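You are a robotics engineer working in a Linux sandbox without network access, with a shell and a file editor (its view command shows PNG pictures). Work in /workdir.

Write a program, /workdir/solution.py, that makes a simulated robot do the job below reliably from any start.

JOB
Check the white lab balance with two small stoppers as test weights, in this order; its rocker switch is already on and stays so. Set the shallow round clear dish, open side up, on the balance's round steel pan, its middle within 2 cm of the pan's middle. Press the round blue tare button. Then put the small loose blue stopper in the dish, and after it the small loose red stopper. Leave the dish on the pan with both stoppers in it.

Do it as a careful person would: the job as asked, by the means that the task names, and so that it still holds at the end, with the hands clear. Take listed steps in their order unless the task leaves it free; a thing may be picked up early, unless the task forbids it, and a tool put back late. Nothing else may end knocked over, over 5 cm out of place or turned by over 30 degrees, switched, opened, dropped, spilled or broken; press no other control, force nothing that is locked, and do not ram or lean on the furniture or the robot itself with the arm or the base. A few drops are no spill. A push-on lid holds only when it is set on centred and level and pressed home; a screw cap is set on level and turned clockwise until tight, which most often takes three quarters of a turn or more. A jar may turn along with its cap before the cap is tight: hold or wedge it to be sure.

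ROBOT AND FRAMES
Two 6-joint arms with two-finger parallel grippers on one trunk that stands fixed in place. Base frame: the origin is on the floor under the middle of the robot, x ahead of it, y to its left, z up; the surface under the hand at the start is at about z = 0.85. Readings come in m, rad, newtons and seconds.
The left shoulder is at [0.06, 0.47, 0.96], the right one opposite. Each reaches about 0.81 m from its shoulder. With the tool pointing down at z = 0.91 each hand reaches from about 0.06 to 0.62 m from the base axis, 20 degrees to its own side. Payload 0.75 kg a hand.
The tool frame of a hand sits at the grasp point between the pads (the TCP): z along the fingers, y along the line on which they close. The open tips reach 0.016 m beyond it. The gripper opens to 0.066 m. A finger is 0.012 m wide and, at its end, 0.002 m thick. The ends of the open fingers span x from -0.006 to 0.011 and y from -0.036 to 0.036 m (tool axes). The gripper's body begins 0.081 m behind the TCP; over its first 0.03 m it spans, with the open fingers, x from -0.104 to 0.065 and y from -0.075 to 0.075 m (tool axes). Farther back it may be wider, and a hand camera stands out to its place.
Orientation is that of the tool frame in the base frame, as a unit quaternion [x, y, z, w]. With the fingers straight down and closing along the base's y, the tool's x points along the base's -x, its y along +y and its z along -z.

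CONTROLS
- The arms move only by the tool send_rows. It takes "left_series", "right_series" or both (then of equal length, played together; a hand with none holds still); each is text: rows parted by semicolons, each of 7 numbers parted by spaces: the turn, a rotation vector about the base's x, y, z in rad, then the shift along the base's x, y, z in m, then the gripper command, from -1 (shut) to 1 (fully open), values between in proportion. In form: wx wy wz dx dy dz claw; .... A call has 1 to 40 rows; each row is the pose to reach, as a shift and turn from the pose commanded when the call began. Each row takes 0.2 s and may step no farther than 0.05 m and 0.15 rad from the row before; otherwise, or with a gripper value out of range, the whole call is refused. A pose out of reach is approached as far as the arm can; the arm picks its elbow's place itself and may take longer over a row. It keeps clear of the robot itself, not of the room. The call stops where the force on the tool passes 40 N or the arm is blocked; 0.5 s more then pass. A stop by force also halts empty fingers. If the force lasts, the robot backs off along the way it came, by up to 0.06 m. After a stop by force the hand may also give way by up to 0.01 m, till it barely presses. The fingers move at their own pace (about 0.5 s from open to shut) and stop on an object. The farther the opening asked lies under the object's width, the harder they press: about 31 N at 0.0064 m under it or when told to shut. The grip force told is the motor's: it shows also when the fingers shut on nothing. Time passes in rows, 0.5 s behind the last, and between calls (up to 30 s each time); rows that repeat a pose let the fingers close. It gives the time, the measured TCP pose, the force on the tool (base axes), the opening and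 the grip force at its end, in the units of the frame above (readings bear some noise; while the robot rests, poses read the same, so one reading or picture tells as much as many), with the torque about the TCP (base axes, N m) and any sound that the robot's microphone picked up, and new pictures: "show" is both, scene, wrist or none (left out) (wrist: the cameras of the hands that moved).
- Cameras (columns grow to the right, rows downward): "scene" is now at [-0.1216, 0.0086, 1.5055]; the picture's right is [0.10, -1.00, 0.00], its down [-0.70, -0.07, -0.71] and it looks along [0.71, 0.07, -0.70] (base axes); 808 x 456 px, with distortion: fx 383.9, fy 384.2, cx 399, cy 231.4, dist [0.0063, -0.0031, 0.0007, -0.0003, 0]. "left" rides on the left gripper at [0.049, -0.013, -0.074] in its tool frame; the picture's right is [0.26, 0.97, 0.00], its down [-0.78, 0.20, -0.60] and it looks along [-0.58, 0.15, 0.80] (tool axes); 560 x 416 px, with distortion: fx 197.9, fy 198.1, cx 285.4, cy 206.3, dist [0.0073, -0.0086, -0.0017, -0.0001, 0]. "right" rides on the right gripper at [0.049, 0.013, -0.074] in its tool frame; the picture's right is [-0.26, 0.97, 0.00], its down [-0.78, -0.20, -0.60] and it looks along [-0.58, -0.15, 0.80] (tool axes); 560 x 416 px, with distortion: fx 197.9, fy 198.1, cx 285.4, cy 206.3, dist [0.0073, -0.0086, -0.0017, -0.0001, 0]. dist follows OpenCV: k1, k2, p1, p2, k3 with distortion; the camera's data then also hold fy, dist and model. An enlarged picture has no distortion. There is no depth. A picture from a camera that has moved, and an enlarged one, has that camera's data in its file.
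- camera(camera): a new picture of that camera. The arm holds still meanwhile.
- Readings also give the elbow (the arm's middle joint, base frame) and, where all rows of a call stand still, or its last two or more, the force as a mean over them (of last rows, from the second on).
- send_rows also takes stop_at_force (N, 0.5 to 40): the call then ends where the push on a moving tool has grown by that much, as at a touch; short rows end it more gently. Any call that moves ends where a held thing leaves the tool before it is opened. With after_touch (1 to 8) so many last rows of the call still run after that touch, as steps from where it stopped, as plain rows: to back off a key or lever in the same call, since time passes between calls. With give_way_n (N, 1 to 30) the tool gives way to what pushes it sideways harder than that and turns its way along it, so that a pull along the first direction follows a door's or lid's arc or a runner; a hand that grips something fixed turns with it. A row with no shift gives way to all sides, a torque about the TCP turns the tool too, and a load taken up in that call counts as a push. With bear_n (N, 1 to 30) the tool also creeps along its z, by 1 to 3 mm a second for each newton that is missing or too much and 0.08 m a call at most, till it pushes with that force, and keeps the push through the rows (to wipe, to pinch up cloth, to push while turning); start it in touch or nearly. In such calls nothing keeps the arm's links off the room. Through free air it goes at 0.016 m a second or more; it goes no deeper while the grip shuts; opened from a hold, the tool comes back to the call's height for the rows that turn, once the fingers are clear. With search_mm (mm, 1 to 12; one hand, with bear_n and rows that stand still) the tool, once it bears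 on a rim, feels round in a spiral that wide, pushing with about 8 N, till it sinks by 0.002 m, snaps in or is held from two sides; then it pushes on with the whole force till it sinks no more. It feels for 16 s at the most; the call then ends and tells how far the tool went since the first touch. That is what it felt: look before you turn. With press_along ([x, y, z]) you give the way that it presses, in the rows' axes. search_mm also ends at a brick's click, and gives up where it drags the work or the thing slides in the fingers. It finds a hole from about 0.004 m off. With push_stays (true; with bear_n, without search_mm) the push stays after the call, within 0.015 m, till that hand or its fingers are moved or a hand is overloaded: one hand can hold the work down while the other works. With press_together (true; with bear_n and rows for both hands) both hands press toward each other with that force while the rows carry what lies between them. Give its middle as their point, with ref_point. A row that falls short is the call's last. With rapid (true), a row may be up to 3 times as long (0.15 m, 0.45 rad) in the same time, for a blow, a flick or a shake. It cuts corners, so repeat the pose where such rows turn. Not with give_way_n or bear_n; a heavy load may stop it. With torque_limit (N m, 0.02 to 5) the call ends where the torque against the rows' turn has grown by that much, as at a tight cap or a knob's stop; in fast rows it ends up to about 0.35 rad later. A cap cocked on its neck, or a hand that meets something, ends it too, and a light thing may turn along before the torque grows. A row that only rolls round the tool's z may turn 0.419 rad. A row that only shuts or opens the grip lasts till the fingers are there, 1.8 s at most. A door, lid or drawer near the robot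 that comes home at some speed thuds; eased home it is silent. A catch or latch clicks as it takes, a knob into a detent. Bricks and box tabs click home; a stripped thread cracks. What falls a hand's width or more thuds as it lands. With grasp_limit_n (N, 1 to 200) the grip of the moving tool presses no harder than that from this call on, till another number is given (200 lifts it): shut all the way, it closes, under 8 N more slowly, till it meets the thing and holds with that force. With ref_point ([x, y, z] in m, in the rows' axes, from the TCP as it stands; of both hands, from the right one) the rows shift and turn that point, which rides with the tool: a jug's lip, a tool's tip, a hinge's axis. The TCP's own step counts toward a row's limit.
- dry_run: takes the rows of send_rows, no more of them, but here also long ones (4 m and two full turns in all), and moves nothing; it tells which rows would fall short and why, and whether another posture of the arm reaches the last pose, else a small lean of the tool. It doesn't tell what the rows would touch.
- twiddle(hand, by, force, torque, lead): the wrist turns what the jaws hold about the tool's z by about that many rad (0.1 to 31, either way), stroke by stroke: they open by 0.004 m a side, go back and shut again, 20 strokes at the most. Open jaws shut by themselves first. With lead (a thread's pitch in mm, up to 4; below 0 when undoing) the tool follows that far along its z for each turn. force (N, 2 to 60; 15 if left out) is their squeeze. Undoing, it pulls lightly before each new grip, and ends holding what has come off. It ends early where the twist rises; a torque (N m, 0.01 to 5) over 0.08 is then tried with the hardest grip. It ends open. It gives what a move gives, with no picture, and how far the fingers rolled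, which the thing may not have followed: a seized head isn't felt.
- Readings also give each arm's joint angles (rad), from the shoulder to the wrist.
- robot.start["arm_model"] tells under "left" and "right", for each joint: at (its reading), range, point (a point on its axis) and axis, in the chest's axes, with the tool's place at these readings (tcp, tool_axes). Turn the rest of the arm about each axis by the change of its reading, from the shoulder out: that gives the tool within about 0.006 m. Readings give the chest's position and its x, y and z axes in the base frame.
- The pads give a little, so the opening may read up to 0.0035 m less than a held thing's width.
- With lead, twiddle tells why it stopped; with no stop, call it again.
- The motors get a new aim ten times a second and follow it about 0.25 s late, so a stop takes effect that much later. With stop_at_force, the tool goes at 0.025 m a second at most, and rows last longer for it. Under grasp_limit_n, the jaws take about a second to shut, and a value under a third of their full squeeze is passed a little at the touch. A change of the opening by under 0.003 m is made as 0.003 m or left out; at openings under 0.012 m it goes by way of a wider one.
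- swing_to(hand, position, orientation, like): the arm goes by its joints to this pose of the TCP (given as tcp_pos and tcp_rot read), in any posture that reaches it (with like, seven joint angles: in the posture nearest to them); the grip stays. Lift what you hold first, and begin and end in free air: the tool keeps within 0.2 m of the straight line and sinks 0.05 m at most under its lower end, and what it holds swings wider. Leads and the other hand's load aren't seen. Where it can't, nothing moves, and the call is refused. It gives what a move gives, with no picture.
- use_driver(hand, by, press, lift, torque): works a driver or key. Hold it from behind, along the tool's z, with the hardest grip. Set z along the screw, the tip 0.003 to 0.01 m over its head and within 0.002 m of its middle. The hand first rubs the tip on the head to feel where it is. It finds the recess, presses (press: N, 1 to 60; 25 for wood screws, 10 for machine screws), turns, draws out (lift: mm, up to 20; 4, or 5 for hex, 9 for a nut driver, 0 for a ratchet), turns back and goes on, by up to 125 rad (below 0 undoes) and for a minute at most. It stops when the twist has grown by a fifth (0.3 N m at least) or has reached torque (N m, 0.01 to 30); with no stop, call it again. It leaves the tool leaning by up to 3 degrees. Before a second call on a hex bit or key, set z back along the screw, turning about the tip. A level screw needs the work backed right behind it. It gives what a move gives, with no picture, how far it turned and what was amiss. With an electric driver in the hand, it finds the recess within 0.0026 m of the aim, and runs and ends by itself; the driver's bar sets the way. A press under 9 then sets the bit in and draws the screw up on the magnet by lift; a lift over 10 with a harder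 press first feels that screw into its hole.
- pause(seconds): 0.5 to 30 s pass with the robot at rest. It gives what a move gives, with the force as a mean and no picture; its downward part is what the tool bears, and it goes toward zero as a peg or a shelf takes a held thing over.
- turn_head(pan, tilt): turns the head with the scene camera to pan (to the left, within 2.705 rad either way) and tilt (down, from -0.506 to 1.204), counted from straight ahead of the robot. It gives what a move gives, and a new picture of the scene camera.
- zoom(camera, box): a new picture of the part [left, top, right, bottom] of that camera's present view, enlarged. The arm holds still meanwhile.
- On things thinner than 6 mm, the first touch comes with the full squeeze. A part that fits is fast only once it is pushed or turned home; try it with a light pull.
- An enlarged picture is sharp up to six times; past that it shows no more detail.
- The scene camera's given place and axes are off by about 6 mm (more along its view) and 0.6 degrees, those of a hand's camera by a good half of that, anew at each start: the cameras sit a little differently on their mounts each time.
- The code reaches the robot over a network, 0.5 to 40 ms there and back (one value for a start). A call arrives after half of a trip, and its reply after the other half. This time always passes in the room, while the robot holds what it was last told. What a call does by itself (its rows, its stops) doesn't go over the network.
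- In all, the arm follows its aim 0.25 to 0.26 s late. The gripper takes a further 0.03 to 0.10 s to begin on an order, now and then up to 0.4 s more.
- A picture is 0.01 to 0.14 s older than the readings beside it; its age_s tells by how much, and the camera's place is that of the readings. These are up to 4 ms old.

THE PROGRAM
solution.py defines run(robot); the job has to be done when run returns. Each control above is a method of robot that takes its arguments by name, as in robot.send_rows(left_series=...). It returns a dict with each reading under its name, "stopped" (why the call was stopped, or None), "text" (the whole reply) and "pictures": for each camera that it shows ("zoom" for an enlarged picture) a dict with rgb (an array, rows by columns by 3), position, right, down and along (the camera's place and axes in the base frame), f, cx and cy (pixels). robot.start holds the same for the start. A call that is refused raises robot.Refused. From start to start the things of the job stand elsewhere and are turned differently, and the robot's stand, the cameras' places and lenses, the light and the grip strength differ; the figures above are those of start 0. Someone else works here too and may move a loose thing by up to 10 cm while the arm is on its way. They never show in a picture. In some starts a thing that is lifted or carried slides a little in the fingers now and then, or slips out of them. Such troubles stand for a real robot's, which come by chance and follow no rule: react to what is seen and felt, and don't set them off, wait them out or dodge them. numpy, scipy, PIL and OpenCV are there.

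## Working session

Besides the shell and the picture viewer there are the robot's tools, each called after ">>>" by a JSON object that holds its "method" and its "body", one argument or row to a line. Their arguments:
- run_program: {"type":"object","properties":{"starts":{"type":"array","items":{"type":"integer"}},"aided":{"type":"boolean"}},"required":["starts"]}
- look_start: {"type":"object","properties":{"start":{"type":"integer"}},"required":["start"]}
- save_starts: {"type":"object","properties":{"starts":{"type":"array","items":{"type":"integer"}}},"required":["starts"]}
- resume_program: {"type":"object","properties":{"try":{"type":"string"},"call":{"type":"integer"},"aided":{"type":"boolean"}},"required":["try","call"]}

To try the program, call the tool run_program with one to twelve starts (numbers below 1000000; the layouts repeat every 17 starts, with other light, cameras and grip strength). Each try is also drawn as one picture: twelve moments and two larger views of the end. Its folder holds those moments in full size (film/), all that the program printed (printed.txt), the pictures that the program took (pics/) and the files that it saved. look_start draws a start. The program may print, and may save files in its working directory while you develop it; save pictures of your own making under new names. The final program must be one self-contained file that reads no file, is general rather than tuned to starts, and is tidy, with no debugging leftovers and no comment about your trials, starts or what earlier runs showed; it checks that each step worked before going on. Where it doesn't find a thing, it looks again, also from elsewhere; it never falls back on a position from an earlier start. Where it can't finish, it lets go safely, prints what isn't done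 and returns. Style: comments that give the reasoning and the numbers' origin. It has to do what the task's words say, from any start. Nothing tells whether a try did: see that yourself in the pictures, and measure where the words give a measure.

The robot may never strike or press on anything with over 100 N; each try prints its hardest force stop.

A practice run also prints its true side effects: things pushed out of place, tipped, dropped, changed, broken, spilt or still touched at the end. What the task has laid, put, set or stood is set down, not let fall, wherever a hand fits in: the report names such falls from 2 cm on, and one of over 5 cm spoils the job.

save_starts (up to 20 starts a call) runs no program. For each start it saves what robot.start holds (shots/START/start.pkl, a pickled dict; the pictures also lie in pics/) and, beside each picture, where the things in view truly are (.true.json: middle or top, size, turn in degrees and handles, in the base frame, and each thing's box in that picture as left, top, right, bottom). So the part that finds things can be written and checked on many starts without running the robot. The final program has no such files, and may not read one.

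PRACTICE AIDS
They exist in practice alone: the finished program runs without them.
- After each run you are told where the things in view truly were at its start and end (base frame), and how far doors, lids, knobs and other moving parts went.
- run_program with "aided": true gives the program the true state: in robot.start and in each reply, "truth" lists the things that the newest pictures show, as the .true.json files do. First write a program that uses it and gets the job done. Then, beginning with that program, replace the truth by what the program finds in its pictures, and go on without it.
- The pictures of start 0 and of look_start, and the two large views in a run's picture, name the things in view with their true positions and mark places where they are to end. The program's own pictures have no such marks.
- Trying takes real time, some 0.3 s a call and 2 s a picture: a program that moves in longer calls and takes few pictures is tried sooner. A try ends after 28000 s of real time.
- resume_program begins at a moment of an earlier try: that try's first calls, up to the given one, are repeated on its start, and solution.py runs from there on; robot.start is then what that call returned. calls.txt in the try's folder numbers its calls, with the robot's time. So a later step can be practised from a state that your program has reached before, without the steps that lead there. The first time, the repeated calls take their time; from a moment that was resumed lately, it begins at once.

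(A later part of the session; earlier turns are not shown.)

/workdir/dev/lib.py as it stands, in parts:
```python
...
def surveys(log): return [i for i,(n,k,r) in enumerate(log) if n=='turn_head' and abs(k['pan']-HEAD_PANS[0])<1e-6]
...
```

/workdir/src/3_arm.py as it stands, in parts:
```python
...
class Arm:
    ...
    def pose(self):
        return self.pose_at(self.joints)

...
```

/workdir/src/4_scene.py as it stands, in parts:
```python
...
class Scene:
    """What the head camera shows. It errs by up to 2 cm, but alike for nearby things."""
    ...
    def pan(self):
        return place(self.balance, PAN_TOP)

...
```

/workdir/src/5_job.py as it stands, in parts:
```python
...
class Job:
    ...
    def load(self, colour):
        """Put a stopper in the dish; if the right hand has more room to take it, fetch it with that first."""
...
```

View /tmp/ends.png

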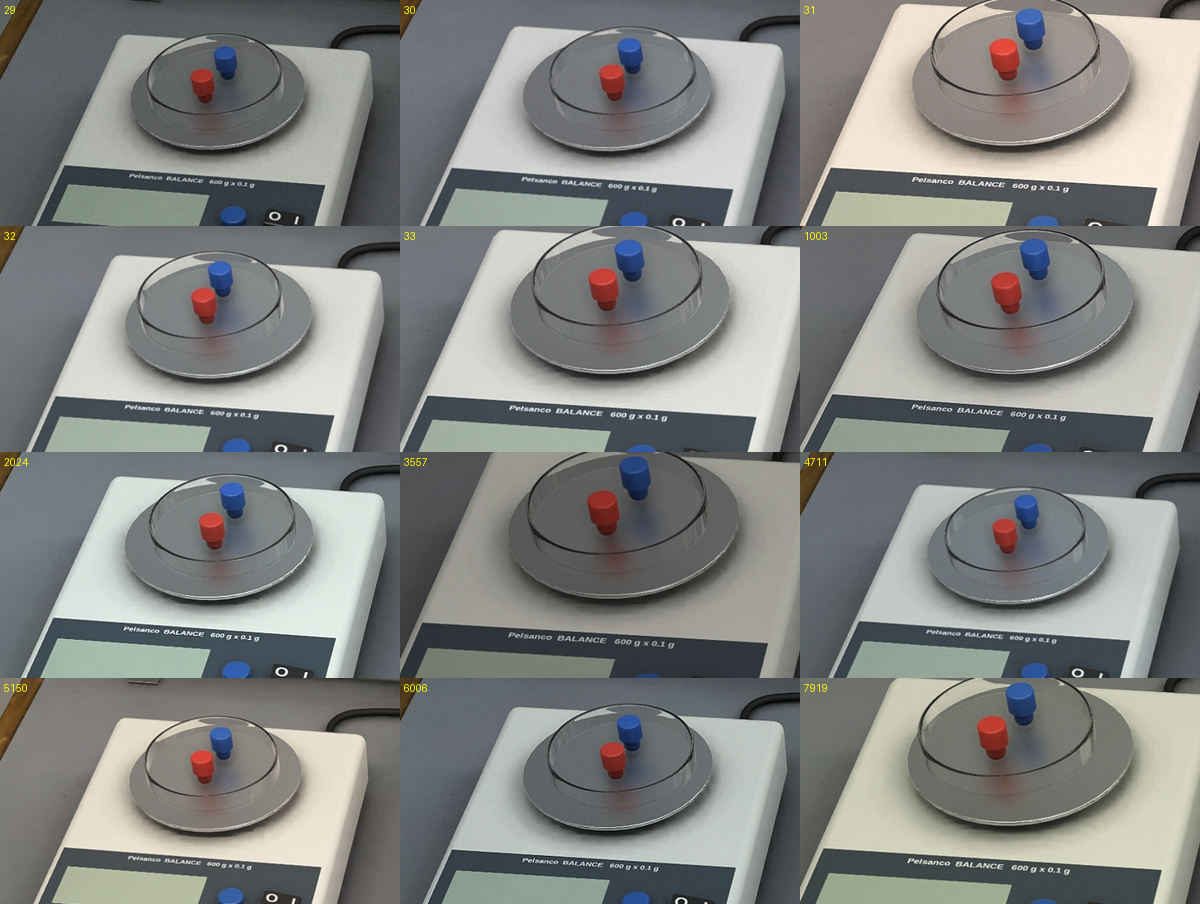

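```bash
cd /workdir && cat > dev/surveys.py <<'E'
# usage: surveys.py run...   replays the head surveys of a try from its saved pictures
import sys,glob,json,os,numpy as np
from PIL import Image
sys.path.insert(0,'/workdir'); import solution as S
def pic(f):
    d=json.load(open(f[:-4]+'.json')); d['rgb']=np.array(Image.open(f).convert('RGB')); return d
class R:
    def __init__(s,files): s.f=files
    def turn_head(s,**k): return {'pictures':{'scene':pic(s.f.pop(0))}}
    def zoom(s,**k): return {'pictures':{'zoom':pic(s.f.pop(0))}}
for run in sys.argv[1:]:
    files=sorted(f for f in glob.glob(f'/workdir/runs/{run}/pics/*.png') if not os.path.basename(f).startswith('000'))
    files.sort(key=lambda f:int(os.path.basename(f).split('_')[0]))
    print(run); i=0
    while i<len(files):
        if 'scene' in files[i]:
            rest=files[i:]; n=len(rest); sc=S.Scene(R(rest)); i+=n-len(rest)
            o=sc.pan[:2]-[0.62,0.26]
            print('  ',os.path.basename(files[i-1])[:3],'dish',None if sc.dish is None else (sc.dish[:2,3]-o).round(3),*[f"{c} {(s.pose[:2,3]-o).round(3)}{' lying' if s.lying else ''}" for c,s in sc.stoppers.items()])
        else: i+=1
E
python dev/surveys.py 016_start30 016_start31 016_start32 016_start2024 016_start3557 016_start4711 015_start28; awk '{printf "%s:%s:%s ",$1,$2,substr($4,1,4)}' runs/016_start31/calls.txt | cut -c1-900
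```

```text
016_start30
   007 dish [0.316 0.016] blue [ 0.299 -0.117] red [0.293 0.278]
   044 dish [0.621 0.258] blue [ 0.299 -0.117] red [0.293 0.278]
   060 dish [0.621 0.258] blue [ 0.299 -0.117] red [0.293 0.278]
   094 dish [0.621 0.258] blue [0.638 0.257] red [0.293 0.278]
   106 dish [0.621 0.258] blue [0.638 0.257] red [0.313 0.19 ]
   135 dish [0.624 0.256] blue [0.641 0.255] red [0.614 0.26 ]
016_start31
   007 dish [0.347 0.074] blue [ 0.323 -0.019] red [0.443 0.248]
   032 dish [0.344 0.074] blue [ 0.323 -0.019] red [0.443 0.248]
   062 dish [0.624 0.267] blue [ 0.323 -0.019] red [0.443 0.248]
   081 dish [0.624 0.267] blue [ 0.323 -0.019] red [0.443 0.248]
   110 dish [0.626 0.265] blue [0.644 0.261] red [0.443 0.248]
   138 dish [0.629 0.264] blue [0.647 0.259] red [0.619 0.267]
016_start32
   006 dish [0.277 0.203] blue [ 0.449 -0.079] red [0.296 0.309]
   027 dish [0.313 0.127] blue [ 0.449 -0.079] red [0.296 0.309]
   059 dish [0.621 0.268] blue [ 0.449 -0.079] red [0.296 0.309]
   078 dish [0.621 0.268] blue [ 0.449 -0.079] red [0.296 0.309]
   111 dish [0.621 0.268] blue [0.313 0.052] red [0.296 0.309]
   138 dish [0.623 0.267] blue [0.642 0.264] red [0.296 0.309]
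   164 dish [0.627 0.266] blue [0.646 0.263] red [0.618 0.267]
016_start2024
   006 dish [0.289 0.093] blue [0.437 0.042] red [0.435 0.273]
   040 dish [0.62 0.26] blue [0.437 0.042] red [0.435 0.273]
   058 dish [0.62 0.26] blue [0.437 0.042] red [0.435 0.273]
   075 dish [0.62 0.26] blue [ 0.439 -0.009] red [0.435 0.273]
   112 dish [0.62 0.26] blue [0.309 0.056] red [0.435 0.273]
   141 dish [0.623 0.259] blue [0.644 0.257] red [0.435 0.273]
   169 dish [0.626 0.258] blue [0.647 0.255] red [0.615 0.261]
016_start3557
   007 dish [0.312 0.009] blue [0.456 0.019] red [0.376 0.171]
   027 dish [ 0.317 -0.079] blue [0.456 0.019] red [0.376 0.171]
   059 dish [0.617 0.264] blue [0.456 0.019] red [0.376 0.171]
   078 dish [0.617 0.264] blue [0.456 0.019] red [0.376 0.171]
   110 dish [0.619 0.263] blue [0.639 0.258] red [0.376 0.171]
   136 dish [0.621 0.262] blue [0.642 0.257] red [0.613 0.266]
016_start4711
   007 dish [0.291 0.129] blue [ 0.262 -0.058] red [0.34 0.21]
   041 dish [0.622 0.26 ] blue [ 0.262 -0.058] red [0.34 0.21]
   060 dish [0.622 0.26 ] blue [ 0.262 -0.058] red [0.34 0.21]
   096 dish [0.622 0.261] blue [0.643 0.258] red [0.34 0.21]
   108 dish [0.622 0.261] blue [0.643 0.258] red [0.395 0.169]
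   136 dish [0.622 0.261] blue [0.643 0.258] red [0.616 0.266]
015_start28
   007 dish [0.277 0.043] blue [ 0.274 -0.114] red [0.313 0.239]
   027 dish [0.343 0.095] blue [ 0.274 -0.114] red [0.313 0.239]
   059 dish [0.619 0.265] blue [ 0.274 -0.114] red [0.313 0.239]
   078 dish [0.619 0.265] blue [ 0.274 -0.114] red [0.313 0.239]
   110 dish [0.62  0.264] blue [0.637 0.26 ] red [0.313 0.239]
   138 dish [0.623 0.263] blue [0.64  0.259] red [0.614 0.268]
1:2.6:send 2:6.3:send 3:7.4:turn 4:7.5:zoom 5:7.5:zoom 6:7.6:zoom 7:9.2:send 8:12.1:send 9:12.1:zoom 10:15.2:send 11:15.2:zoom 12:18.4:send 13:19.9:send 14:19.9:zoom 15:21.9:send 16:22.8:send 17:22.9:zoom 18:24.6:send 19:25.6:send 20:26.9:send 21:29.0:send 22:31.1:send 23:34.9:send 24:35.9:turn 25:35.9:zoom 26:36.0:zoom 27:36.0:zoom 28:41.0:send 29:42.6:send 30:42.6:zoom 31:44.4:send 32:44.4:zoom 33:46.1:send 34:47.1:send 35:48.4:send 36:50.1:send 37:50.1:zoom 38:52.7:send 39:54.1:send 40:57.0:send 41:57.0:zoom 42:58.5:send 43:59.8:send 44:60.6:send 45:62.3:send 46:64.2:send 47:65.8:send 48:69.1:send 49:70.1:turn 50:70.2:zoom 51:70.2:zoom 52:70.3:zoom 53:74.7:send 54:74.7:zoom 55:76.9:send 56:77.8:send 57:78.8:send 58:78.8:zoom 59:80.4:send 60:82.5:send 61:83.2:send 62:85.2:send 63:86.7:send 64:89.8:send 65:90.9:turn 66:90.9:zoom 67:90.9:zoom 68:91.0:zoom 69:96.5:send 70:98.1:send 71:98.
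```

>>> {"method": "run_program", "body": {
  "starts": [10007,20011,31416,44444,57721,61803,70707,86420,99991,123456,271828,654321],
  "aided": false
}}

```text
start 10007: the program ran to its end; ended at 137 s after 101 calls; force stops 0; side effects: none; picture: runs/017_start10007/film.png
truly, at the start (base frame, m): petri dish middle [0.274, 0.042, 0.857], turned 90.0 degrees; balance pan top [0.62, 0.26, 0.913], turned -90.0 degrees; balance tare button middle [0.51, 0.226, 0.904], slid to -0.0 (shut 0.0, open 0.002); spare stopper middle [0.269, -0.114, 0.859], turned 13.0 degrees; spare stopper middle [0.311, 0.239, 0.859], turned 20.0 degrees; glass thermometer middle [0.41, -0.005, 0.854], turned 0.0 degrees; hotplate stir dial middle [0.488, -0.055, 0.9], turned to 0.0 degrees (shut 0.0, open 180.0); hotplate heat dial middle [0.488, 0.035, 0.9], turned to 270.0 degrees (shut 270.0, open 0.0); block heater power switch middle [0.478, -0.184, 0.878], turned to -9.0 degrees (shut -9.0, open 9.0); block heater timer button middle [0.477, -0.228, 0.878], slid to -0.0 (shut 0.0, open 0.002); balance power switch middle [0.51, 0.195, 0.903], turned to 9.0 degrees (shut -9.0, open 9.0); block heater temperature dial middle [0.468, -0.308, 0.883], turned to 0.0 degrees (shut 0.0, open 110.0); hotplate middle [0.63, -0.01, 0.9], turned -90.0 degrees; block heater middle [0.57, -0.25, 0.91], turned -90.0 degrees; lab balance middle [0.585, 0.26, 0.878], turned -90.0 degrees; balance pan middle [0.62, 0.26, 0.907], turned -90.0 degrees
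truly, at the end (base frame, m): petri dish middle [0.626, 0.251, 0.92], turned 115.0 degrees; balance pan top [0.62, 0.26, 0.913], turned -90.0 degrees; balance tare button middle [0.51, 0.226, 0.904], slid to -0.0 (shut 0.0, open 0.002); spare stopper middle [0.64, 0.246, 0.926], turned 43.0 degrees; spare stopper middle [0.612, 0.255, 0.926], turned 40.0 degrees; colorimeter filter dial middle [0.514, -0.516, 0.921], turned to 0.0 degrees (shut 0.0, open 110.0); colorimeter read button middle [0.51, -0.461, 0.912], slid to -0.0 (shut 0.0, open 0.002); colorimeter zero button middle [0.51, -0.423, 0.912], slid to -0.0 (shut 0.0, open 0.002); colorimeter power switch middle [0.479, -0.52, 0.881], turned to -9.0 degrees (shut -9.0, open 9.0); block heater temperature dial middle [0.468, -0.308, 0.883], turned to 0.0 degrees (shut 0.0, open 110.0); vortex mixer mode dial middle [0.478, -0.647, 0.883], turned to 50.0 degrees (shut 0.0, open 100.0); colorimeter lid middle [0.619, -0.435, 0.96], turned to -0.0 degrees (shut 0.0, open 100.0); cream colorimeter middle [0.575, -0.475, 0.88], turned -90.0 degrees; vortex mixer speed dial middle [0.478, -0.702, 0.883], turned to 0.0 degrees (shut 0.0, open 140.0); vortex mixer cup middle [0.577, -0.675, 0.951], slid to -0.0 (shut 0.0, open 0.003); block heater timer button middle [0.477, -0.228, 0.878], slid to -0.0 (shut 0.0, open 0.002)
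truly, parts that move: balance tare button slides from 0 (shut) to 2 (open) mm: -0 at the start, -0 to 2.5 on the way, -0 at the end; hotplate stir dial turns from 0 (shut) to 180 (open) degrees: 0 at the start, 0 to 0 on the way, 0 at the end; hotplate heat dial turns from 270 (shut) to 0 (open) degrees: 270 at the start, 270 to 270 on the way, 270 at the end; block heater power switch turns from -9 (shut) to 9 (open) degrees: -9 at the start, -9 to -9 on the way, -9 at the end; block heater timer button slides from 0 (shut) to 2 (open) mm: -0 at the start, -0 to -0 on the way, -0 at the end; balance power switch turns from -9 (shut) to 9 (open) degrees: 9 at the start, 9 to 9 on the way, 9 at the end; block heater temperature dial turns from 0 (shut) to 110 (open) degrees: 0 at the start, 0 to 0 on the way, 0 at the end; colorimeter lid turns from 0 (shut) to 100 (open) degrees: -0 at the start, -0 to -0 on the way, -0 at the end
Done.

start 20011: the program ran to its end; ended at 137 s after 103 calls; force stops 0; side effects: none; picture: runs/017_start20011/film.png
truly, at the start (base frame, m): petri dish middle [0.294, 0.132, 0.857], turned 88.0 degrees; balance pan top [0.62, 0.26, 0.913], turned -90.0 degrees; balance tare button middle [0.51, 0.226, 0.904], slid to -0.0 (shut 0.0, open 0.002); spare stopper middle [0.265, -0.053, 0.859], turned 141.0 degrees; spare stopper middle [0.342, 0.212, 0.859], turned 102.0 degrees; colorimeter read button middle [0.51, -0.461, 0.912], slid to -0.0 (shut 0.0, open 0.002); colorimeter filter dial middle [0.514, -0.516, 0.921], turned to 0.0 degrees (shut 0.0, open 110.0); colorimeter zero button middle [0.51, -0.423, 0.912], slid to -0.0 (shut 0.0, open 0.002); colorimeter power switch middle [0.479, -0.52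, 0.881], turned to -9.0 degrees (shut -9.0, open 9.0); block heater temperature dial middle [0.468, -0.308, 0.883], turned to 0.0 degrees (shut 0.0, open 110.0); cream colorimeter middle [0.575, -0.475, 0.88], turned -90.0 degrees; colorimeter lid middle [0.619, -0.435, 0.96], turned to -0.0 degrees (shut 0.0, open 100.0); vortex mixer mode dial middle [0.478, -0.647, 0.883], turned to 50.0 degrees (shut 0.0, open 100.0); balance power switch middle [0.51, 0.195, 0.903], turned to 9.0 degrees (shut -9.0, open 9.0); vortex mixer speed dial middle [0.478, -0.702, 0.883], turned to 0.0 degrees (shut 0.0, open 140.0); block heater timer button middle [0.477, -0.228, 0.878], slid to -0.0 (shut 0.0, open 0.002)
truly, at the end (base frame, m): petri dish middle [0.621, 0.257, 0.92], turned 116.0 degrees; balance pan top [0.62, 0.26, 0.913], turned -90.0 degrees; balance tare button middle [0.51, 0.226, 0.904], slid to -0.0 (shut 0.0, open 0.002); spare stopper middle [0.639, 0.253, 0.926], turned 150.0 degrees; spare stopper middle [0.61, 0.26, 0.926], turned 120.0 degrees; colorimeter filter dial middle [0.514, -0.516, 0.921], turned to 0.0 degrees (shut 0.0, open 110.0); colorimeter read button middle [0.51, -0.461, 0.912], slid to -0.0 (shut 0.0, open 0.002); colorimeter zero button middle [0.51, -0.423, 0.912], slid to -0.0 (shut 0.0, open 0.002); colorimeter power switch middle [0.479, -0.52, 0.881], turned to -9.0 degrees (shut -9.0, open 9.0); block heater temperature dial middle [0.468, -0.308, 0.883], turned to 0.0 degrees (shut 0.0, open 110.0); vortex mixer mode dial middle [0.478, -0.647, 0.883], turned to 50.0 degrees (shut 0.0, open 100.0); colorimeter lid middle [0.619, -0.435, 0.96], turned to -0.0 degrees (shut 0.0, open 100.0); cream colorimeter middle [0.575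, -0.475, 0.88], turned -90.0 degrees; vortex mixer speed dial middle [0.478, -0.702, 0.883], turned to 0.0 degrees (shut 0.0, open 140.0); vortex mixer cup middle [0.577, -0.675, 0.951], slid to -0.0 (shut 0.0, open 0.003); balance power switch middle [0.51, 0.195, 0.903], turned to 9.0 degrees (shut -9.0, open 9.0)
truly, parts that move: balance tare button slides from 0 (shut) to 2 (open) mm: -0 at the start, -0 to 2.5 on the way, -0 at the end; colorimeter read button slides from 0 (shut) to 2 (open) mm: -0 at the start, -0 to -0 on the way, -0 at the end; colorimeter filter dial turns from 0 (shut) to 110 (open) degrees: 0 at the start, 0 to 0 on the way, 0 at the end; colorimeter zero button slides from 0 (shut) to 2 (open) mm: -0 at the start, -0 to -0 on the way, -0 at the end; colorimeter power switch turns from -9 (shut) to 9 (open) degrees: -9 at the start, -9 to -9 on the way, -9 at the end; block heater temperature dial turns from 0 (shut) to 110 (open) degrees: 0 at the start, 0 to 0 on the way, 0 at the end; colorimeter lid turns from 0 (shut) to 100 (open) degrees: -0 at the start, -0 to -0 on the way, -0 at the end; vortex mixer mode dial turns from 0 (shut) to 100 (open) degrees: 50 at the start, 50 to 50 on the way, 50 at the end
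Done.

start 31416: the program ran to its end; ended at 139 s after 105 calls; force stops 0; side effects: none; picture: runs/017_start31416/film.png
truly, at the start (base frame, m): petri dish middle [0.322, 0.228, 0.857], turned -3.0 degrees; balance pan top [0.62, 0.31, 0.913], turned -90.0 degrees; balance tare button middle [0.51, 0.276, 0.904], slid to -0.0 (shut 0.0, open 0.002); spare stopper middle [0.459, 0.03, 0.859], turned -105.0 degrees; spare stopper middle [0.305, 0.356, 0.859], turned -23.0 degrees; colorimeter filter dial middle [0.514, -0.466, 0.921], turned to 0.0 degrees (shut 0.0, open 110.0); colorimeter power switch middle [0.479, -0.47, 0.881], turned to -9.0 degrees (shut -9.0, open 9.0); colorimeter read button middle [0.51, -0.411, 0.912], slid to -0.0 (shut 0.0, open 0.002); colorimeter zero button middle [0.51, -0.373, 0.912], slid to -0.0 (shut 0.0, open 0.002); cream colorimeter middle [0.575, -0.425, 0.88], turned -90.0 degrees; colorimeter lid middle [0.619, -0.385, 0.96], turned to -0.0 degrees (shut 0.0, open 100.0); vortex mixer cup middle [0.577, -0.625, 0.951], slid to -0.0 (shut 0.0, open 0.003); vortex mixer middle [0.565, -0.625, 0.893], turned -90.0 degrees; block heater temperature dial middle [0.468, -0.258, 0.883], turned to 0.0 degrees (shut 0.0, open 110.0); block heater timer button middle [0.477, -0.178, 0.878], slid to -0.0 (shut 0.0, open 0.002); block heater middle [0.57, -0.2, 0.91], turned -90.0 degrees
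truly, at the end (base frame, m): petri dish middle [0.621, 0.315, 0.92], turned 33.0 degrees; balance pan top [0.62, 0.31, 0.913], turned -90.0 degrees; balance tare button middle [0.51, 0.276, 0.904], slid to -0.0 (shut 0.0, open 0.002); spare stopper middle [0.633, 0.314, 0.926], turned -125.0 degrees; spare stopper middle [0.607, 0.315, 0.926], turned 8.0 degrees; colorimeter filter dial middle [0.514, -0.466, 0.921], turned to 0.0 degrees (shut 0.0, open 110.0); colorimeter power switch middle [0.479, -0.47, 0.881], turned to -9.0 degrees (shut -9.0, open 9.0); colorimeter read button middle [0.51, -0.411, 0.912], slid to -0.0 (shut 0.0, open 0.002); colorimeter zero button middle [0.51, -0.373, 0.912], slid to -0.0 (shut 0.0, open 0.002); vortex mixer mode dial middle [0.478, -0.597, 0.883], turned to 50.0 degrees (shut 0.0, open 100.0); vortex mixer speed dial middle [0.478, -0.652, 0.883], turned to 0.0 degrees (shut 0.0, open 140.0); vortex mixer cup middle [0.577, -0.625, 0.951], slid to -0.0 (shut 0.0, open 0.003); colorimeter lid middle [0.619, -0.385, 0.96], turned to -0.0 degrees (shut 0.0, open 100.0); block heater temperature dial middle [0.468, -0.258, 0.883], turned to 0.0 degrees (shut 0.0, open 110.0); cream colorimeter middle [0.575, -0.425, 0.88], turned -90.0 degrees; balance power switch middle [0.51, 0.245, 0.903], turned to 9.0 degrees (shut -9.0, open 9.0)
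truly, parts that move: balance tare button slides from 0 (shut) to 2 (open) mm: -0 at the start, -0 to 2.5 on the way, -0 at the end; colorimeter filter dial turns from 0 (shut) to 110 (open) degrees: 0 at the start, 0 to 0 on the way, 0 at the end; colorimeter power switch turns from -9 (shut) to 9 (open) degrees: -9 at the start, -9 to -9 on the way, -9 at the end; colorimeter read button slides from 0 (shut) to 2 (open) mm: -0 at the start, -0 to -0 on the way, -0 at the end; colorimeter zero button slides from 0 (shut) to 2 (open) mm: -0 at the start, -0 to -0 on the way, -0 at the end; colorimeter lid turns from 0 (shut) to 100 (open) degrees: -0 at the start, -0 to -0 on the way, -0 at the end; vortex mixer cup slides from 0 (shut) to 3 (open) mm: -0 at the start, -0 to -0 on the way, -0 at the end; block heater temperature dial turns from 0 (shut) to 110 (open) degrees: 0 at the start, 0 to 0 on the way, 0 at the end
Done.

start 44444: the program ran to its end; ended at 169 s after 124 calls; force stops 0; side effects: none; picture: runs/017_start44444/film.png
truly, at the start (base frame, m): petri dish middle [0.316, 0.137, 0.857], turned 89.0 degrees; balance pan top [0.62, 0.26, 0.913], turned -90.0 degrees; balance tare button middle [0.51, 0.226, 0.904], slid to -0.0 (shut 0.0, open 0.002); spare stopper middle [0.362, -0.199, 0.859], turned 91.0 degrees; spare stopper middle [0.341, 0.255, 0.859], turned -25.0 degrees; glass thermometer middle [0.41, -0.005, 0.854], turned 0.0 degrees; balance power switch middle [0.51, 0.195, 0.903], turned to 9.0 degrees (shut -9.0, open 9.0); hotplate stir dial middle [0.488, -0.055, 0.9], turned to 0.0 degrees (shut 0.0, open 180.0); hotplate heat dial middle [0.488, 0.035, 0.9], turned to 270.0 degrees (shut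 270.0, open 0.0); block heater power switch middle [0.478, -0.184, 0.878], turned to -9.0 degrees (shut -9.0, open 9.0); lab balance middle [0.585, 0.26, 0.878], turned -90.0 degrees; block heater timer button middle [0.477, -0.228, 0.878], slid to -0.0 (shut 0.0, open 0.002); balance pan middle [0.62, 0.26, 0.907], turned -90.0 degrees; block heater temperature dial middle [0.468, -0.308, 0.883], turned to 0.0 degrees (shut 0.0, open 110.0); hotplate middle [0.63, -0.01, 0.9], turned -90.0 degrees; block heater middle [0.57, -0.25, 0.91], turned -90.0 degrees
truly, at the end (base frame, m): petri dish middle [0.625, 0.262, 0.92], turned 133.0 degrees; balance pan top [0.62, 0.26, 0.913], turned -90.0 degrees; balance tare button middle [0.51, 0.226, 0.904], slid to -0.0 (shut 0.0, open 0.002); spare stopper middle [0.638, 0.256, 0.926], turned 146.0 degrees; spare stopper middle [0.612, 0.263, 0.926], turned -5.0 degrees; colorimeter filter dial middle [0.514, -0.516, 0.921], turned to 0.0 degrees (shut 0.0, open 110.0); colorimeter read button middle [0.51, -0.461, 0.912], slid to -0.0 (shut 0.0, open 0.002); colorimeter zero button middle [0.51, -0.423, 0.912], slid to -0.0 (shut 0.0, open 0.002); colorimeter power switch middle [0.479, -0.52, 0.881], turned to -9.0 degrees (shut -9.0, open 9.0); block heater temperature dial middle [0.468, -0.308, 0.883], turned to 0.0 degrees (shut 0.0, open 110.0); vortex mixer mode dial middle [0.478, -0.647, 0.883], turned to 50.0 degrees (shut 0.0, open 100.0); colorimeter lid middle [0.619, -0.435, 0.96], turned to -0.0 degrees (shut 0.0, open 100.0); cream colorimeter middle [0.575, -0.475, 0.88], turned -90.0 degrees; vortex mixer cup middle [0.577, -0.675, 0.951], slid to -0.0 (shut 0.0, open 0.003); vortex mixer speed dial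 middle [0.478, -0.702, 0.883], turned to 0.0 degrees (shut 0.0, open 140.0); block heater timer button middle [0.477, -0.228, 0.878], slid to -0.0 (shut 0.0, open 0.002)
truly, parts that move: balance tare button slides from 0 (shut) to 2 (open) mm: -0 at the start, -0 to 2.5 on the way, -0 at the end; balance power switch turns from -9 (shut) to 9 (open) degrees: 9 at the start, 9 to 9 on the way, 9 at the end; hotplate stir dial turns from 0 (shut) to 180 (open) degrees: 0 at the start, 0 to 0 on the way, 0 at the end; hotplate heat dial turns from 270 (shut) to 0 (open) degrees: 270 at the start, 270 to 270 on the way, 270 at the end; block heater power switch turns from -9 (shut) to 9 (open) degrees: -9 at the start, -9 to -9 on the way, -9 at the end; block heater timer button slides from 0 (shut) to 2 (open) mm: -0 at the start, -0 to -0 on the way, -0 at the end; block heater temperature dial turns from 0 (shut) to 110 (open) degrees: 0 at the start, 0 to 0 on the way, 0 at the end; colorimeter zero button slides from 0 (shut) to 2 (open) mm: -0 at the start, -0 to -0 on the way, -0 at the end
Done.

start 57721: the program ran to its end; ended at 166 s after 124 calls; force stops 0; side effects: none; picture: runs/017_start57721/film.png
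truly, at the start (base frame, m): petri dish middle [0.316, 0.137, 0.857], turned 89.0 degrees; balance pan top [0.62, 0.26, 0.913], turned -90.0 degrees; spare stopper middle [0.362, -0.199, 0.859], turned 91.0 degrees; spare stopper middle [0.341, 0.255, 0.859], turned -25.0 degrees; glass thermometer middle [0.41, -0.005, 0.854], turned 0.0 degrees; hotplate stir dial middle [0.488, -0.055, 0.9], turned to 0.0 degrees (shut 0.0, open 180.0); hotplate heat dial middle [0.488, 0.035, 0.9], turned to 270.0 degrees (shut 270.0, open 0.0); balance power switch middle [0.51, 0.195, 0.903], turned to 9.0 degrees (shut -9.0, open 9.0); block heater power switch middle [0.478, -0.184, 0.878], turned to -9.0 degrees (shut -9.0, open 9.0); lab balance middle [0.585, 0.26, 0.878], turned -90.0 degrees; block heater timer button middle [0.477, -0.228, 0.878], slid to -0.0 (shut 0.0, open 0.002); balance pan middle [0.62, 0.26, 0.907], turned -90.0 degrees; block heater temperature dial middle [0.468, -0.308, 0.883], turned to 0.0 degrees (shut 0.0, open 110.0); hotplate middle [0.63, -0.01, 0.9], turned -90.0 degrees; block heater middle [0.57, -0.25, 0.91], turned -90.0 degrees
truly, at the end (base frame, m): petri dish middle [0.626, 0.259, 0.92], turned 128.0 degrees; balance pan top [0.62, 0.26, 0.913], turned -90.0 degrees; balance tare button middle [0.51, 0.226, 0.904], slid to -0.0 (shut 0.0, open 0.002); spare stopper middle [0.639, 0.255, 0.926], turned 103.0 degrees; spare stopper middle [0.614, 0.261, 0.926], turned 5.0 degrees; colorimeter filter dial middle [0.514, -0.516, 0.921], turned to 0.0 degrees (shut 0.0, open 110.0); colorimeter read button middle [0.51, -0.461, 0.912], slid to -0.0 (shut 0.0, open 0.002); colorimeter zero button middle [0.51, -0.423,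 0.912], slid to -0.0 (shut 0.0, open 0.002); colorimeter power switch middle [0.479, -0.52, 0.881], turned to -9.0 degrees (shut -9.0, open 9.0); block heater temperature dial middle [0.468, -0.308, 0.883], turned to 0.0 degrees (shut 0.0, open 110.0); vortex mixer mode dial middle [0.478, -0.647, 0.883], turned to 50.0 degrees (shut 0.0, open 100.0); colorimeter lid middle [0.619, -0.435, 0.96], turned to -0.0 degrees (shut 0.0, open 100.0); cream colorimeter middle [0.575, -0.475, 0.88], turned -90.0 degrees; vortex mixer cup middle [0.577, -0.675, 0.951], slid to -0.0 (shut 0.0, open 0.003); vortex mixer speed dial middle [0.478, -0.702, 0.883], turned to 0.0 degrees (shut 0.0, open 140.0); block heater timer button middle [0.477, -0.228, 0.878], slid to -0.0 (shut 0.0, open 0.002)
truly, parts that move: hotplate stir dial turns from 0 (shut) to 180 (open) degrees: 0 at the start, 0 to 0 on the way, 0 at the end; hotplate heat dial turns from 270 (shut) to 0 (open) degrees: 270 at the start, 270 to 270 on the way, 270 at the end; balance power switch turns from -9 (shut) to 9 (open) degrees: 9 at the start, 9 to 9 on the way, 9 at the end; block heater power switch turns from -9 (shut) to 9 (open) degrees: -9 at the start, -9 to -9 on the way, -9 at the end; block heater timer button slides from 0 (shut) to 2 (open) mm: -0 at the start, -0 to -0 on the way, -0 at the end; block heater temperature dial turns from 0 (shut) to 110 (open) degrees: 0 at the start, 0 to 0 on the way, 0 at the end; colorimeter filter dial turns from 0 (shut) to 110 (open) degrees: 0 at the start, 0 to 0 on the way, 0 at the end; colorimeter lid turns from 0 (shut) to 100 (open) degrees: -0 at the start, -0 to -0 on the way, -0 at the end
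Done.

start 61803: the program ran to its end; ended at 148 s after 117 calls; force stops 0; side effects: none; picture: runs/017_start61803/film.png
truly, at the start (base frame, m): petri dish middle [0.368, 0.147, 0.857], turned -1.0 degrees; balance pan top [0.62, 0.26, 0.913], turned -90.0 degrees; balance tare button middle [0.51, 0.226, 0.904], slid to -0.0 (shut 0.0, open 0.002); spare stopper middle [0.259, 0.013, 0.859], turned 149.0 degrees; spare stopper middle [0.405, 0.306, 0.859], turned 76.0 degrees; colorimeter read button middle [0.51, -0.461, 0.912], slid to -0.0 (shut 0.0, open 0.002); colorimeter filter dial middle [0.514, -0.516, 0.921], turned to 0.0 degrees (shut 0.0, open 110.0); colorimeter zero button middle [0.51, -0.423, 0.912], slid to -0.0 (shut 0.0, open 0.002); colorimeter power switch middle [0.479, -0.52, 0.881], turned to -9.0 degrees (shut -9.0, open 9.0); block heater temperature dial middle [0.468, -0.308, 0.883], turned to 0.0 degrees (shut 0.0, open 110.0); cream colorimeter middle [0.575, -0.475, 0.88], turned -90.0 degrees; colorimeter lid middle [0.619, -0.435, 0.96], turned to -0.0 degrees (shut 0.0, open 100.0); vortex mixer mode dial middle [0.478, -0.647, 0.883], turned to 50.0 degrees (shut 0.0, open 100.0); vortex mixer speed dial middle [0.478, -0.702, 0.883], turned to 0.0 degrees (shut 0.0, open 140.0); block heater timer button middle [0.477, -0.228, 0.878], slid to -0.0 (shut 0.0, open 0.002); vortex mixer middle [0.565, -0.675, 0.893], turned -90.0 degrees
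truly, at the end (base frame, m): petri dish middle [0.629, 0.259, 0.92], turned 20.0 degrees; balance pan top [0.62, 0.26, 0.913], turned -90.0 degrees; balance tare button middle [0.51, 0.226, 0.904], slid to -0.0 (shut 0.0, open 0.002); spare stopper middle [0.644, 0.254, 0.926], turned -174.0 degrees; spare stopper middle [0.619, 0.26, 0.926], turned 85.0 degrees; colorimeter filter dial middle [0.514, -0.516, 0.921], turned to 0.0 degrees (shut 0.0, open 110.0); colorimeter read button middle [0.51, -0.461, 0.912], slid to -0.0 (shut 0.0, open 0.002); colorimeter zero button middle [0.51, -0.423, 0.912], slid to -0.0 (shut 0.0, open 0.002); colorimeter power switch middle [0.479, -0.52, 0.881], turned to -9.0 degrees (shut -9.0, open 9.0); block heater temperature dial middle [0.468, -0.308, 0.883], turned to 0.0 degrees (shut 0.0, open 110.0); vortex mixer mode dial middle [0.478, -0.647, 0.883], turned to 50.0 degrees (shut 0.0, open 100.0); colorimeter lid middle [0.619, -0.435, 0.96], turned to -0.0 degrees (shut 0.0, open 100.0); cream colorimeter middle [0.575, -0.475, 0.88], turned -90.0 degrees; vortex mixer speed dial middle [0.478, -0.702, 0.883], turned to 0.0 degrees (shut 0.0, open 140.0); vortex mixer cup middle [0.577, -0.675, 0.951], slid to -0.0 (shut 0.0, open 0.003); block heater timer button middle [0.477, -0.228, 0.878], slid to -0.0 (shut 0.0, open 0.002)
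truly, parts that move: balance tare button slides from 0 (shut) to 2 (open) mm: -0 at the start, -0 to 2.5 on the way, -0 at the end; colorimeter read button slides from 0 (shut) to 2 (open) mm: -0 at the start, -0 to -0 on the way, -0 at the end; colorimeter filter dial turns from 0 (shut) to 110 (open) degrees: 0 at the start, 0 to 0 on the way, 0 at the end; colorimeter zero button slides from 0 (shut) to 2 (open) mm: -0 at the start, -0 to -0 on the way, -0 at the end; colorimeter power switch turns from -9 (shut) to 9 (open) degrees: -9 at the start, -9 to -9 on the way, -9 at the end; block heater temperature dial turns from 0 (shut) to 110 (open) degrees: 0 at the start, 0 to 0 on the way, 0 at the end; colorimeter lid turns from 0 (shut) to 100 (open) degrees: -0 at the start, -0 to -0 on the way, -0 at the end; vortex mixer mode dial turns from 0 (shut) to 100 (open) degrees: 50 at the start, 50 to 50 on the way, 50 at the end
Setback: the blue stopper is not where it was
Done.

start 70707: the program ran to its end; ended at 139 s after 104 calls; force stops 0; side effects: none; picture: runs/017_start70707/film.png
truly, at the start (base frame, m): petri dish middle [0.309, 0.011, 0.857], turned -93.0 degrees; balance pan top [0.62, 0.26, 0.913], turned -90.0 degrees; balance tare button middle [0.51, 0.226, 0.904], slid to -0.0 (shut 0.0, open 0.002); spare stopper middle [0.453, 0.02, 0.859], turned 163.0 degrees; spare stopper middle [0.374, 0.172, 0.859], turned 93.0 degrees; balance power switch middle [0.51, 0.195, 0.903], turned to 9.0 degrees (shut -9.0, open 9.0); glass thermometer middle [0.41, -0.005, 0.854], turned 0.0 degrees; hotplate stir dial middle [0.488, -0.055, 0.9], turned to 0.0 degrees (shut 0.0, open 180.0); hotplate heat dial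 middle [0.488, 0.035, 0.9], turned to 270.0 degrees (shut 270.0, open 0.0); lab balance middle [0.585, 0.26, 0.878], turned -90.0 degrees; block heater power switch middle [0.477, -0.184, 0.878], turned to -9.0 degrees (shut -9.0, open 9.0); balance pan middle [0.62, 0.26, 0.907], turned -90.0 degrees; block heater timer button middle [0.477, -0.228, 0.878], slid to -0.0 (shut 0.0, open 0.002); block heater temperature dial middle [0.468, -0.308, 0.883], turned to 0.0 degrees (shut 0.0, open 110.0); hotplate middle [0.63, -0.01, 0.9], turned -90.0 degrees; block heater middle [0.57, -0.25, 0.91], turned -90.0 degrees
truly, at the end (base frame, m): petri dish middle [0.624, 0.256, 0.92], turned -57.0 degrees; balance pan top [0.62, 0.26, 0.913], turned -90.0 degrees; balance tare button middle [0.51, 0.226, 0.904], slid to -0.0 (shut 0.0, open 0.002); spare stopper middle [0.64, 0.249, 0.926], turned 144.0 degrees; spare stopper middle [0.607, 0.259, 0.926], turned 100.0 degrees; colorimeter filter dial middle [0.514, -0.516, 0.921], turned to 0.0 degrees (shut 0.0, open 110.0); colorimeter read button middle [0.51, -0.461, 0.912], slid to -0.0 (shut 0.0, open 0.002); colorimeter zero button middle [0.51, -0.423, 0.912], slid to -0.0 (shut 0.0, open 0.002); colorimeter power switch middle [0.478, -0.52, 0.881], turned to -9.0 degrees (shut -9.0, open 9.0); block heater temperature dial middle [0.468, -0.308, 0.883], turned to 0.0 degrees (shut 0.0, open 110.0); vortex mixer mode dial middle [0.477, -0.648, 0.883], turned to 50.0 degrees (shut 0.0, open 100.0); colorimeter lid middle [0.619, -0.435, 0.96], turned to -0.0 degrees (shut 0.0, open 100.0); cream colorimeter middle [0.575, -0.475, 0.88], turned -90.0 degrees; vortex mixer speed dial middle [0.477, -0.703,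 0.883], turned to 0.0 degrees (shut 0.0, open 140.0); vortex mixer cup middle [0.577, -0.675, 0.951], slid to -0.0 (shut 0.0, open 0.003); block heater timer button middle [0.477, -0.228, 0.878], slid to -0.0 (shut 0.0, open 0.002)
truly, parts that move: balance tare button slides from 0 (shut) to 2 (open) mm: -0 at the start, -0 to 2.5 on the way, -0 at the end; balance power switch turns from -9 (shut) to 9 (open) degrees: 9 at the start, 9 to 9 on the way, 9 at the end; hotplate stir dial turns from 0 (shut) to 180 (open) degrees: 0 at the start, 0 to 0 on the way, 0 at the end; hotplate heat dial turns from 270 (shut) to 0 (open) degrees: 270 at the start, 270 to 270 on the way, 270 at the end; block heater power switch turns from -9 (shut) to 9 (open) degrees: -9 at the start, -9 to -9 on the way, -9 at the end; block heater timer button slides from 0 (shut) to 2 (open) mm: -0 at the start, -0 to -0 on the way, -0 at the end; block heater temperature dial turns from 0 (shut) to 110 (open) degrees: 0 at the start, 0 to 0 on the way, 0 at the end; vortex mixer mode dial turns from 0 (shut) to 100 (open) degrees: 50 at the start, 50 to 50 on the way, 50 at the end
Done.

start 86420: the program ran to its end; ended at 147 s after 110 calls; force stops 0; side effects: none; picture: runs/017_start86420/film.png
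truly, at the start (base frame, m): petri dish middle [0.276, 0.177, 0.857], turned -151.0 degrees; balance pan top [0.62, 0.26, 0.913], turned -90.0 degrees; balance tare button middle [0.51, 0.226, 0.904], slid to -0.0 (shut 0.0, open 0.002); spare stopper middle [0.307, -0.043, 0.859], turned -112.0 degrees; spare stopper middle [0.363, 0.245, 0.859], turned 111.0 degrees; glass thermometer middle [0.41, -0.005, 0.854], turned 0.0 degrees; hotplate stir dial middle [0.488, -0.055, 0.9], turned to 0.0 degrees (shut 0.0, open 180.0); hotplate heat dial middle [0.488, 0.035, 0.9], turned to 270.0 degrees (shut 270.0, open 0.0); block heater power switch middle [0.478, -0.184, 0.878], turned to -9.0 degrees (shut -9.0, open 9.0); balance power switch middle [0.51, 0.195, 0.903], turned to 9.0 degrees (shut -9.0, open 9.0); block heater timer button middle [0.477, -0.228, 0.878], slid to -0.0 (shut 0.0, open 0.002); lab balance middle [0.585, 0.26, 0.878], turned -90.0 degrees; hotplate middle [0.63, -0.01, 0.9], turned -90.0 degrees; block heater temperature dial middle [0.468, -0.308, 0.883], turned to 0.0 degrees (shut 0.0, open 110.0); balance pan middle [0.62, 0.26, 0.907], turned -90.0 degrees; block heater middle [0.57, -0.25, 0.91], turned -90.0 degrees
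truly, at the end (base frame, m): petri dish middle [0.618, 0.257, 0.92], turned -132.0 degrees; balance pan top [0.62, 0.26, 0.913], turned -90.0 degrees; balance tare button middle [0.51, 0.226, 0.904], slid to -0.0 (shut 0.0, open 0.002); spare stopper middle [0.631, 0.25, 0.926], turned -64.0 degrees; spare stopper middle [0.606, 0.259, 0.926], turned 123.0 degrees; colorimeter filter dial middle [0.514, -0.516, 0.921], turned to 0.0 degrees (shut 0.0, open 110.0); colorimeter read button middle [0.51, -0.461, 0.912], slid to -0.0 (shut 0.0, open 0.002); colorimeter zero button middle [0.51, -0.423, 0.912], slid to -0.0 (shut 0.0, open 0.002); colorimeter power switch middle [0.479, -0.52, 0.881], turned to -9.0 degrees (shut -9.0, open 9.0); block heater temperature dial middle [0.468, -0.308, 0.883], turned to 0.0 degrees (shut 0.0, open 110.0); vortex mixer mode dial middle [0.478, -0.647, 0.883], turned to 50.0 degrees (shut 0.0, open 100.0); colorimeter lid middle [0.619, -0.435, 0.96], turned to -0.0 degrees (shut 0.0, open 100.0); cream colorimeter middle [0.575, -0.475, 0.88], turned -90.0 degrees; vortex mixer speed dial middle [0.478, -0.702, 0.883], turned to 0.0 degrees (shut 0.0, open 140.0); vortex mixer cup middle [0.577, -0.675, 0.951], slid to -0.0 (shut 0.0, open 0.003); block heater timer button middle [0.477, -0.228, 0.878], slid to -0.0 (shut 0.0, open 0.002)
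truly, parts that move: balance tare button slides from 0 (shut) to 2 (open) mm: -0 at the start, -0 to 2.5 on the way, -0 at the end; hotplate stir dial turns from 0 (shut) to 180 (open) degrees: 0 at the start, 0 to 0 on the way, 0 at the end; hotplate heat dial turns from 270 (shut) to 0 (open) degrees: 270 at the start, 270 to 270 on the way, 270 at the end; block heater power switch turns from -9 (shut) to 9 (open) degrees: -9 at the start, -9 to -9 on the way, -9 at the end; balance power switch turns from -9 (shut) to 9 (open) degrees: 9 at the start, 9 to 9 on the way, 9 at the end; block heater timer button slides from 0 (shut) to 2 (open) mm: -0 at the start, -0 to -0 on the way, -0 at the end; block heater temperature dial turns from 0 (shut) to 110 (open) degrees: 0 at the start, 0 to 0 on the way, 0 at the end; colorimeter filter dial turns from 0 (shut) to 110 (open) degrees: 0 at the start, 0 to 0 on the way, 0 at the end
Setback: the red stopper is not where it was
Done.

start 99991: the program ran to its end; ended at 187 s after 139 calls; force stops 0; side effects: none; picture: runs/017_start99991/film.png
truly, at the start (base frame, m): petri dish middle [0.347, 0.079, 0.857], turned 93.0 degrees; balance pan top [0.62, 0.26, 0.913], turned -90.0 degrees; balance tare button middle [0.51, 0.226, 0.904], slid to -0.0 (shut 0.0, open 0.002); spare stopper middle [0.322, -0.013, 0.859], turned 124.0 degrees; spare stopper middle [0.443, 0.25, 0.859], turned -134.0 degrees; glass thermometer middle [0.41, -0.005, 0.854], turned 0.0 degrees; hotplate stir dial middle [0.488, -0.055, 0.9], turned to 0.0 degrees (shut 0.0, open 180.0); hotplate heat dial middle [0.488, 0.035, 0.9], turned to 270.0 degrees (shut 270.0, open 0.0); balance power switch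 middle [0.51, 0.195, 0.903], turned to 9.0 degrees (shut -9.0, open 9.0); block heater power switch middle [0.477, -0.184, 0.878], turned to -9.0 degrees (shut -9.0, open 9.0); block heater timer button middle [0.477, -0.228, 0.878], slid to -0.0 (shut 0.0, open 0.002); lab balance middle [0.585, 0.26, 0.878], turned -90.0 degrees; block heater temperature dial middle [0.468, -0.308, 0.883], turned to 0.0 degrees (shut 0.0, open 110.0); balance pan middle [0.62, 0.26, 0.907], turned -90.0 degrees; hotplate middle [0.63, -0.01, 0.9], turned -90.0 degrees; block heater middle [0.57, -0.25, 0.91], turned -90.0 degrees
truly, at the end (base frame, m): petri dish middle [0.623, 0.26, 0.92], turned 68.0 degrees; balance pan top [0.62, 0.26, 0.913], turned -90.0 degrees; balance tare button middle [0.51, 0.226, 0.904], slid to -0.0 (shut 0.0, open 0.002); spare stopper middle [0.635, 0.255, 0.926], turned -175.0 degrees; spare stopper middle [0.613, 0.262, 0.924], turned -18.0 degrees; colorimeter filter dial middle [0.514, -0.516, 0.921], turned to 0.0 degrees (shut 0.0, open 110.0); colorimeter read button middle [0.51, -0.461, 0.912], slid to -0.0 (shut 0.0, open 0.002); colorimeter zero button middle [0.51, -0.423, 0.912], slid to -0.0 (shut 0.0, open 0.002); colorimeter power switch middle [0.478, -0.52, 0.881], turned to -9.0 degrees (shut -9.0, open 9.0); block heater temperature dial middle [0.468, -0.308, 0.883], turned to 0.0 degrees (shut 0.0, open 110.0); vortex mixer mode dial middle [0.477, -0.648, 0.883], turned to 50.0 degrees (shut 0.0, open 100.0); colorimeter lid middle [0.619, -0.435, 0.96], turned to -0.0 degrees (shut 0.0, open 100.0); cream colorimeter middle [0.575, -0.475, 0.88], turned -90.0 degrees; vortex mixer speed dial middle [0.477, -0.703, 0.883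], turned to 0.0 degrees (shut 0.0, open 140.0); vortex mixer cup middle [0.577, -0.675, 0.951], slid to -0.0 (shut 0.0, open 0.003); vortex mixer middle [0.565, -0.675, 0.893], turned -90.0 degrees
truly, parts that move: balance tare button slides from 0 (shut) to 2 (open) mm: -0 at the start, -0 to 2.5 on the way, -0 at the end; hotplate stir dial turns from 0 (shut) to 180 (open) degrees: 0 at the start, 0 to 0 on the way, 0 at the end; hotplate heat dial turns from 270 (shut) to 0 (open) degrees: 270 at the start, 270 to 270 on the way, 270 at the end; balance power switch turns from -9 (shut) to 9 (open) degrees: 9 at the start, 9 to 9 on the way, 9 at the end; block heater power switch turns from -9 (shut) to 9 (open) degrees: -9 at the start, -9 to -9 on the way, -9 at the end; block heater timer button slides from 0 (shut) to 2 (open) mm: -0 at the start, -0 to -0 on the way, -0 at the end; block heater temperature dial turns from 0 (shut) to 110 (open) degrees: 0 at the start, 0 to 0 on the way, 0 at the end; colorimeter zero button slides from 0 (shut) to 2 (open) mm: -0 at the start, -0 to -0 on the way, -0 at the end
Setback: the left arm was stopped (stopped in row 5 (left hand): the held thing left the tool; the commanded pose is now the measured one)
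Setback: the left arm was stopped (stopped in row 1 (left hand): the held thing left the tool; the commanded pose is now the measured one)
Done.

start 123456: the program ran to its end; ended at 154 s after 114 calls; force stops 0; side effects: none; picture: runs/017_start123456/film.png
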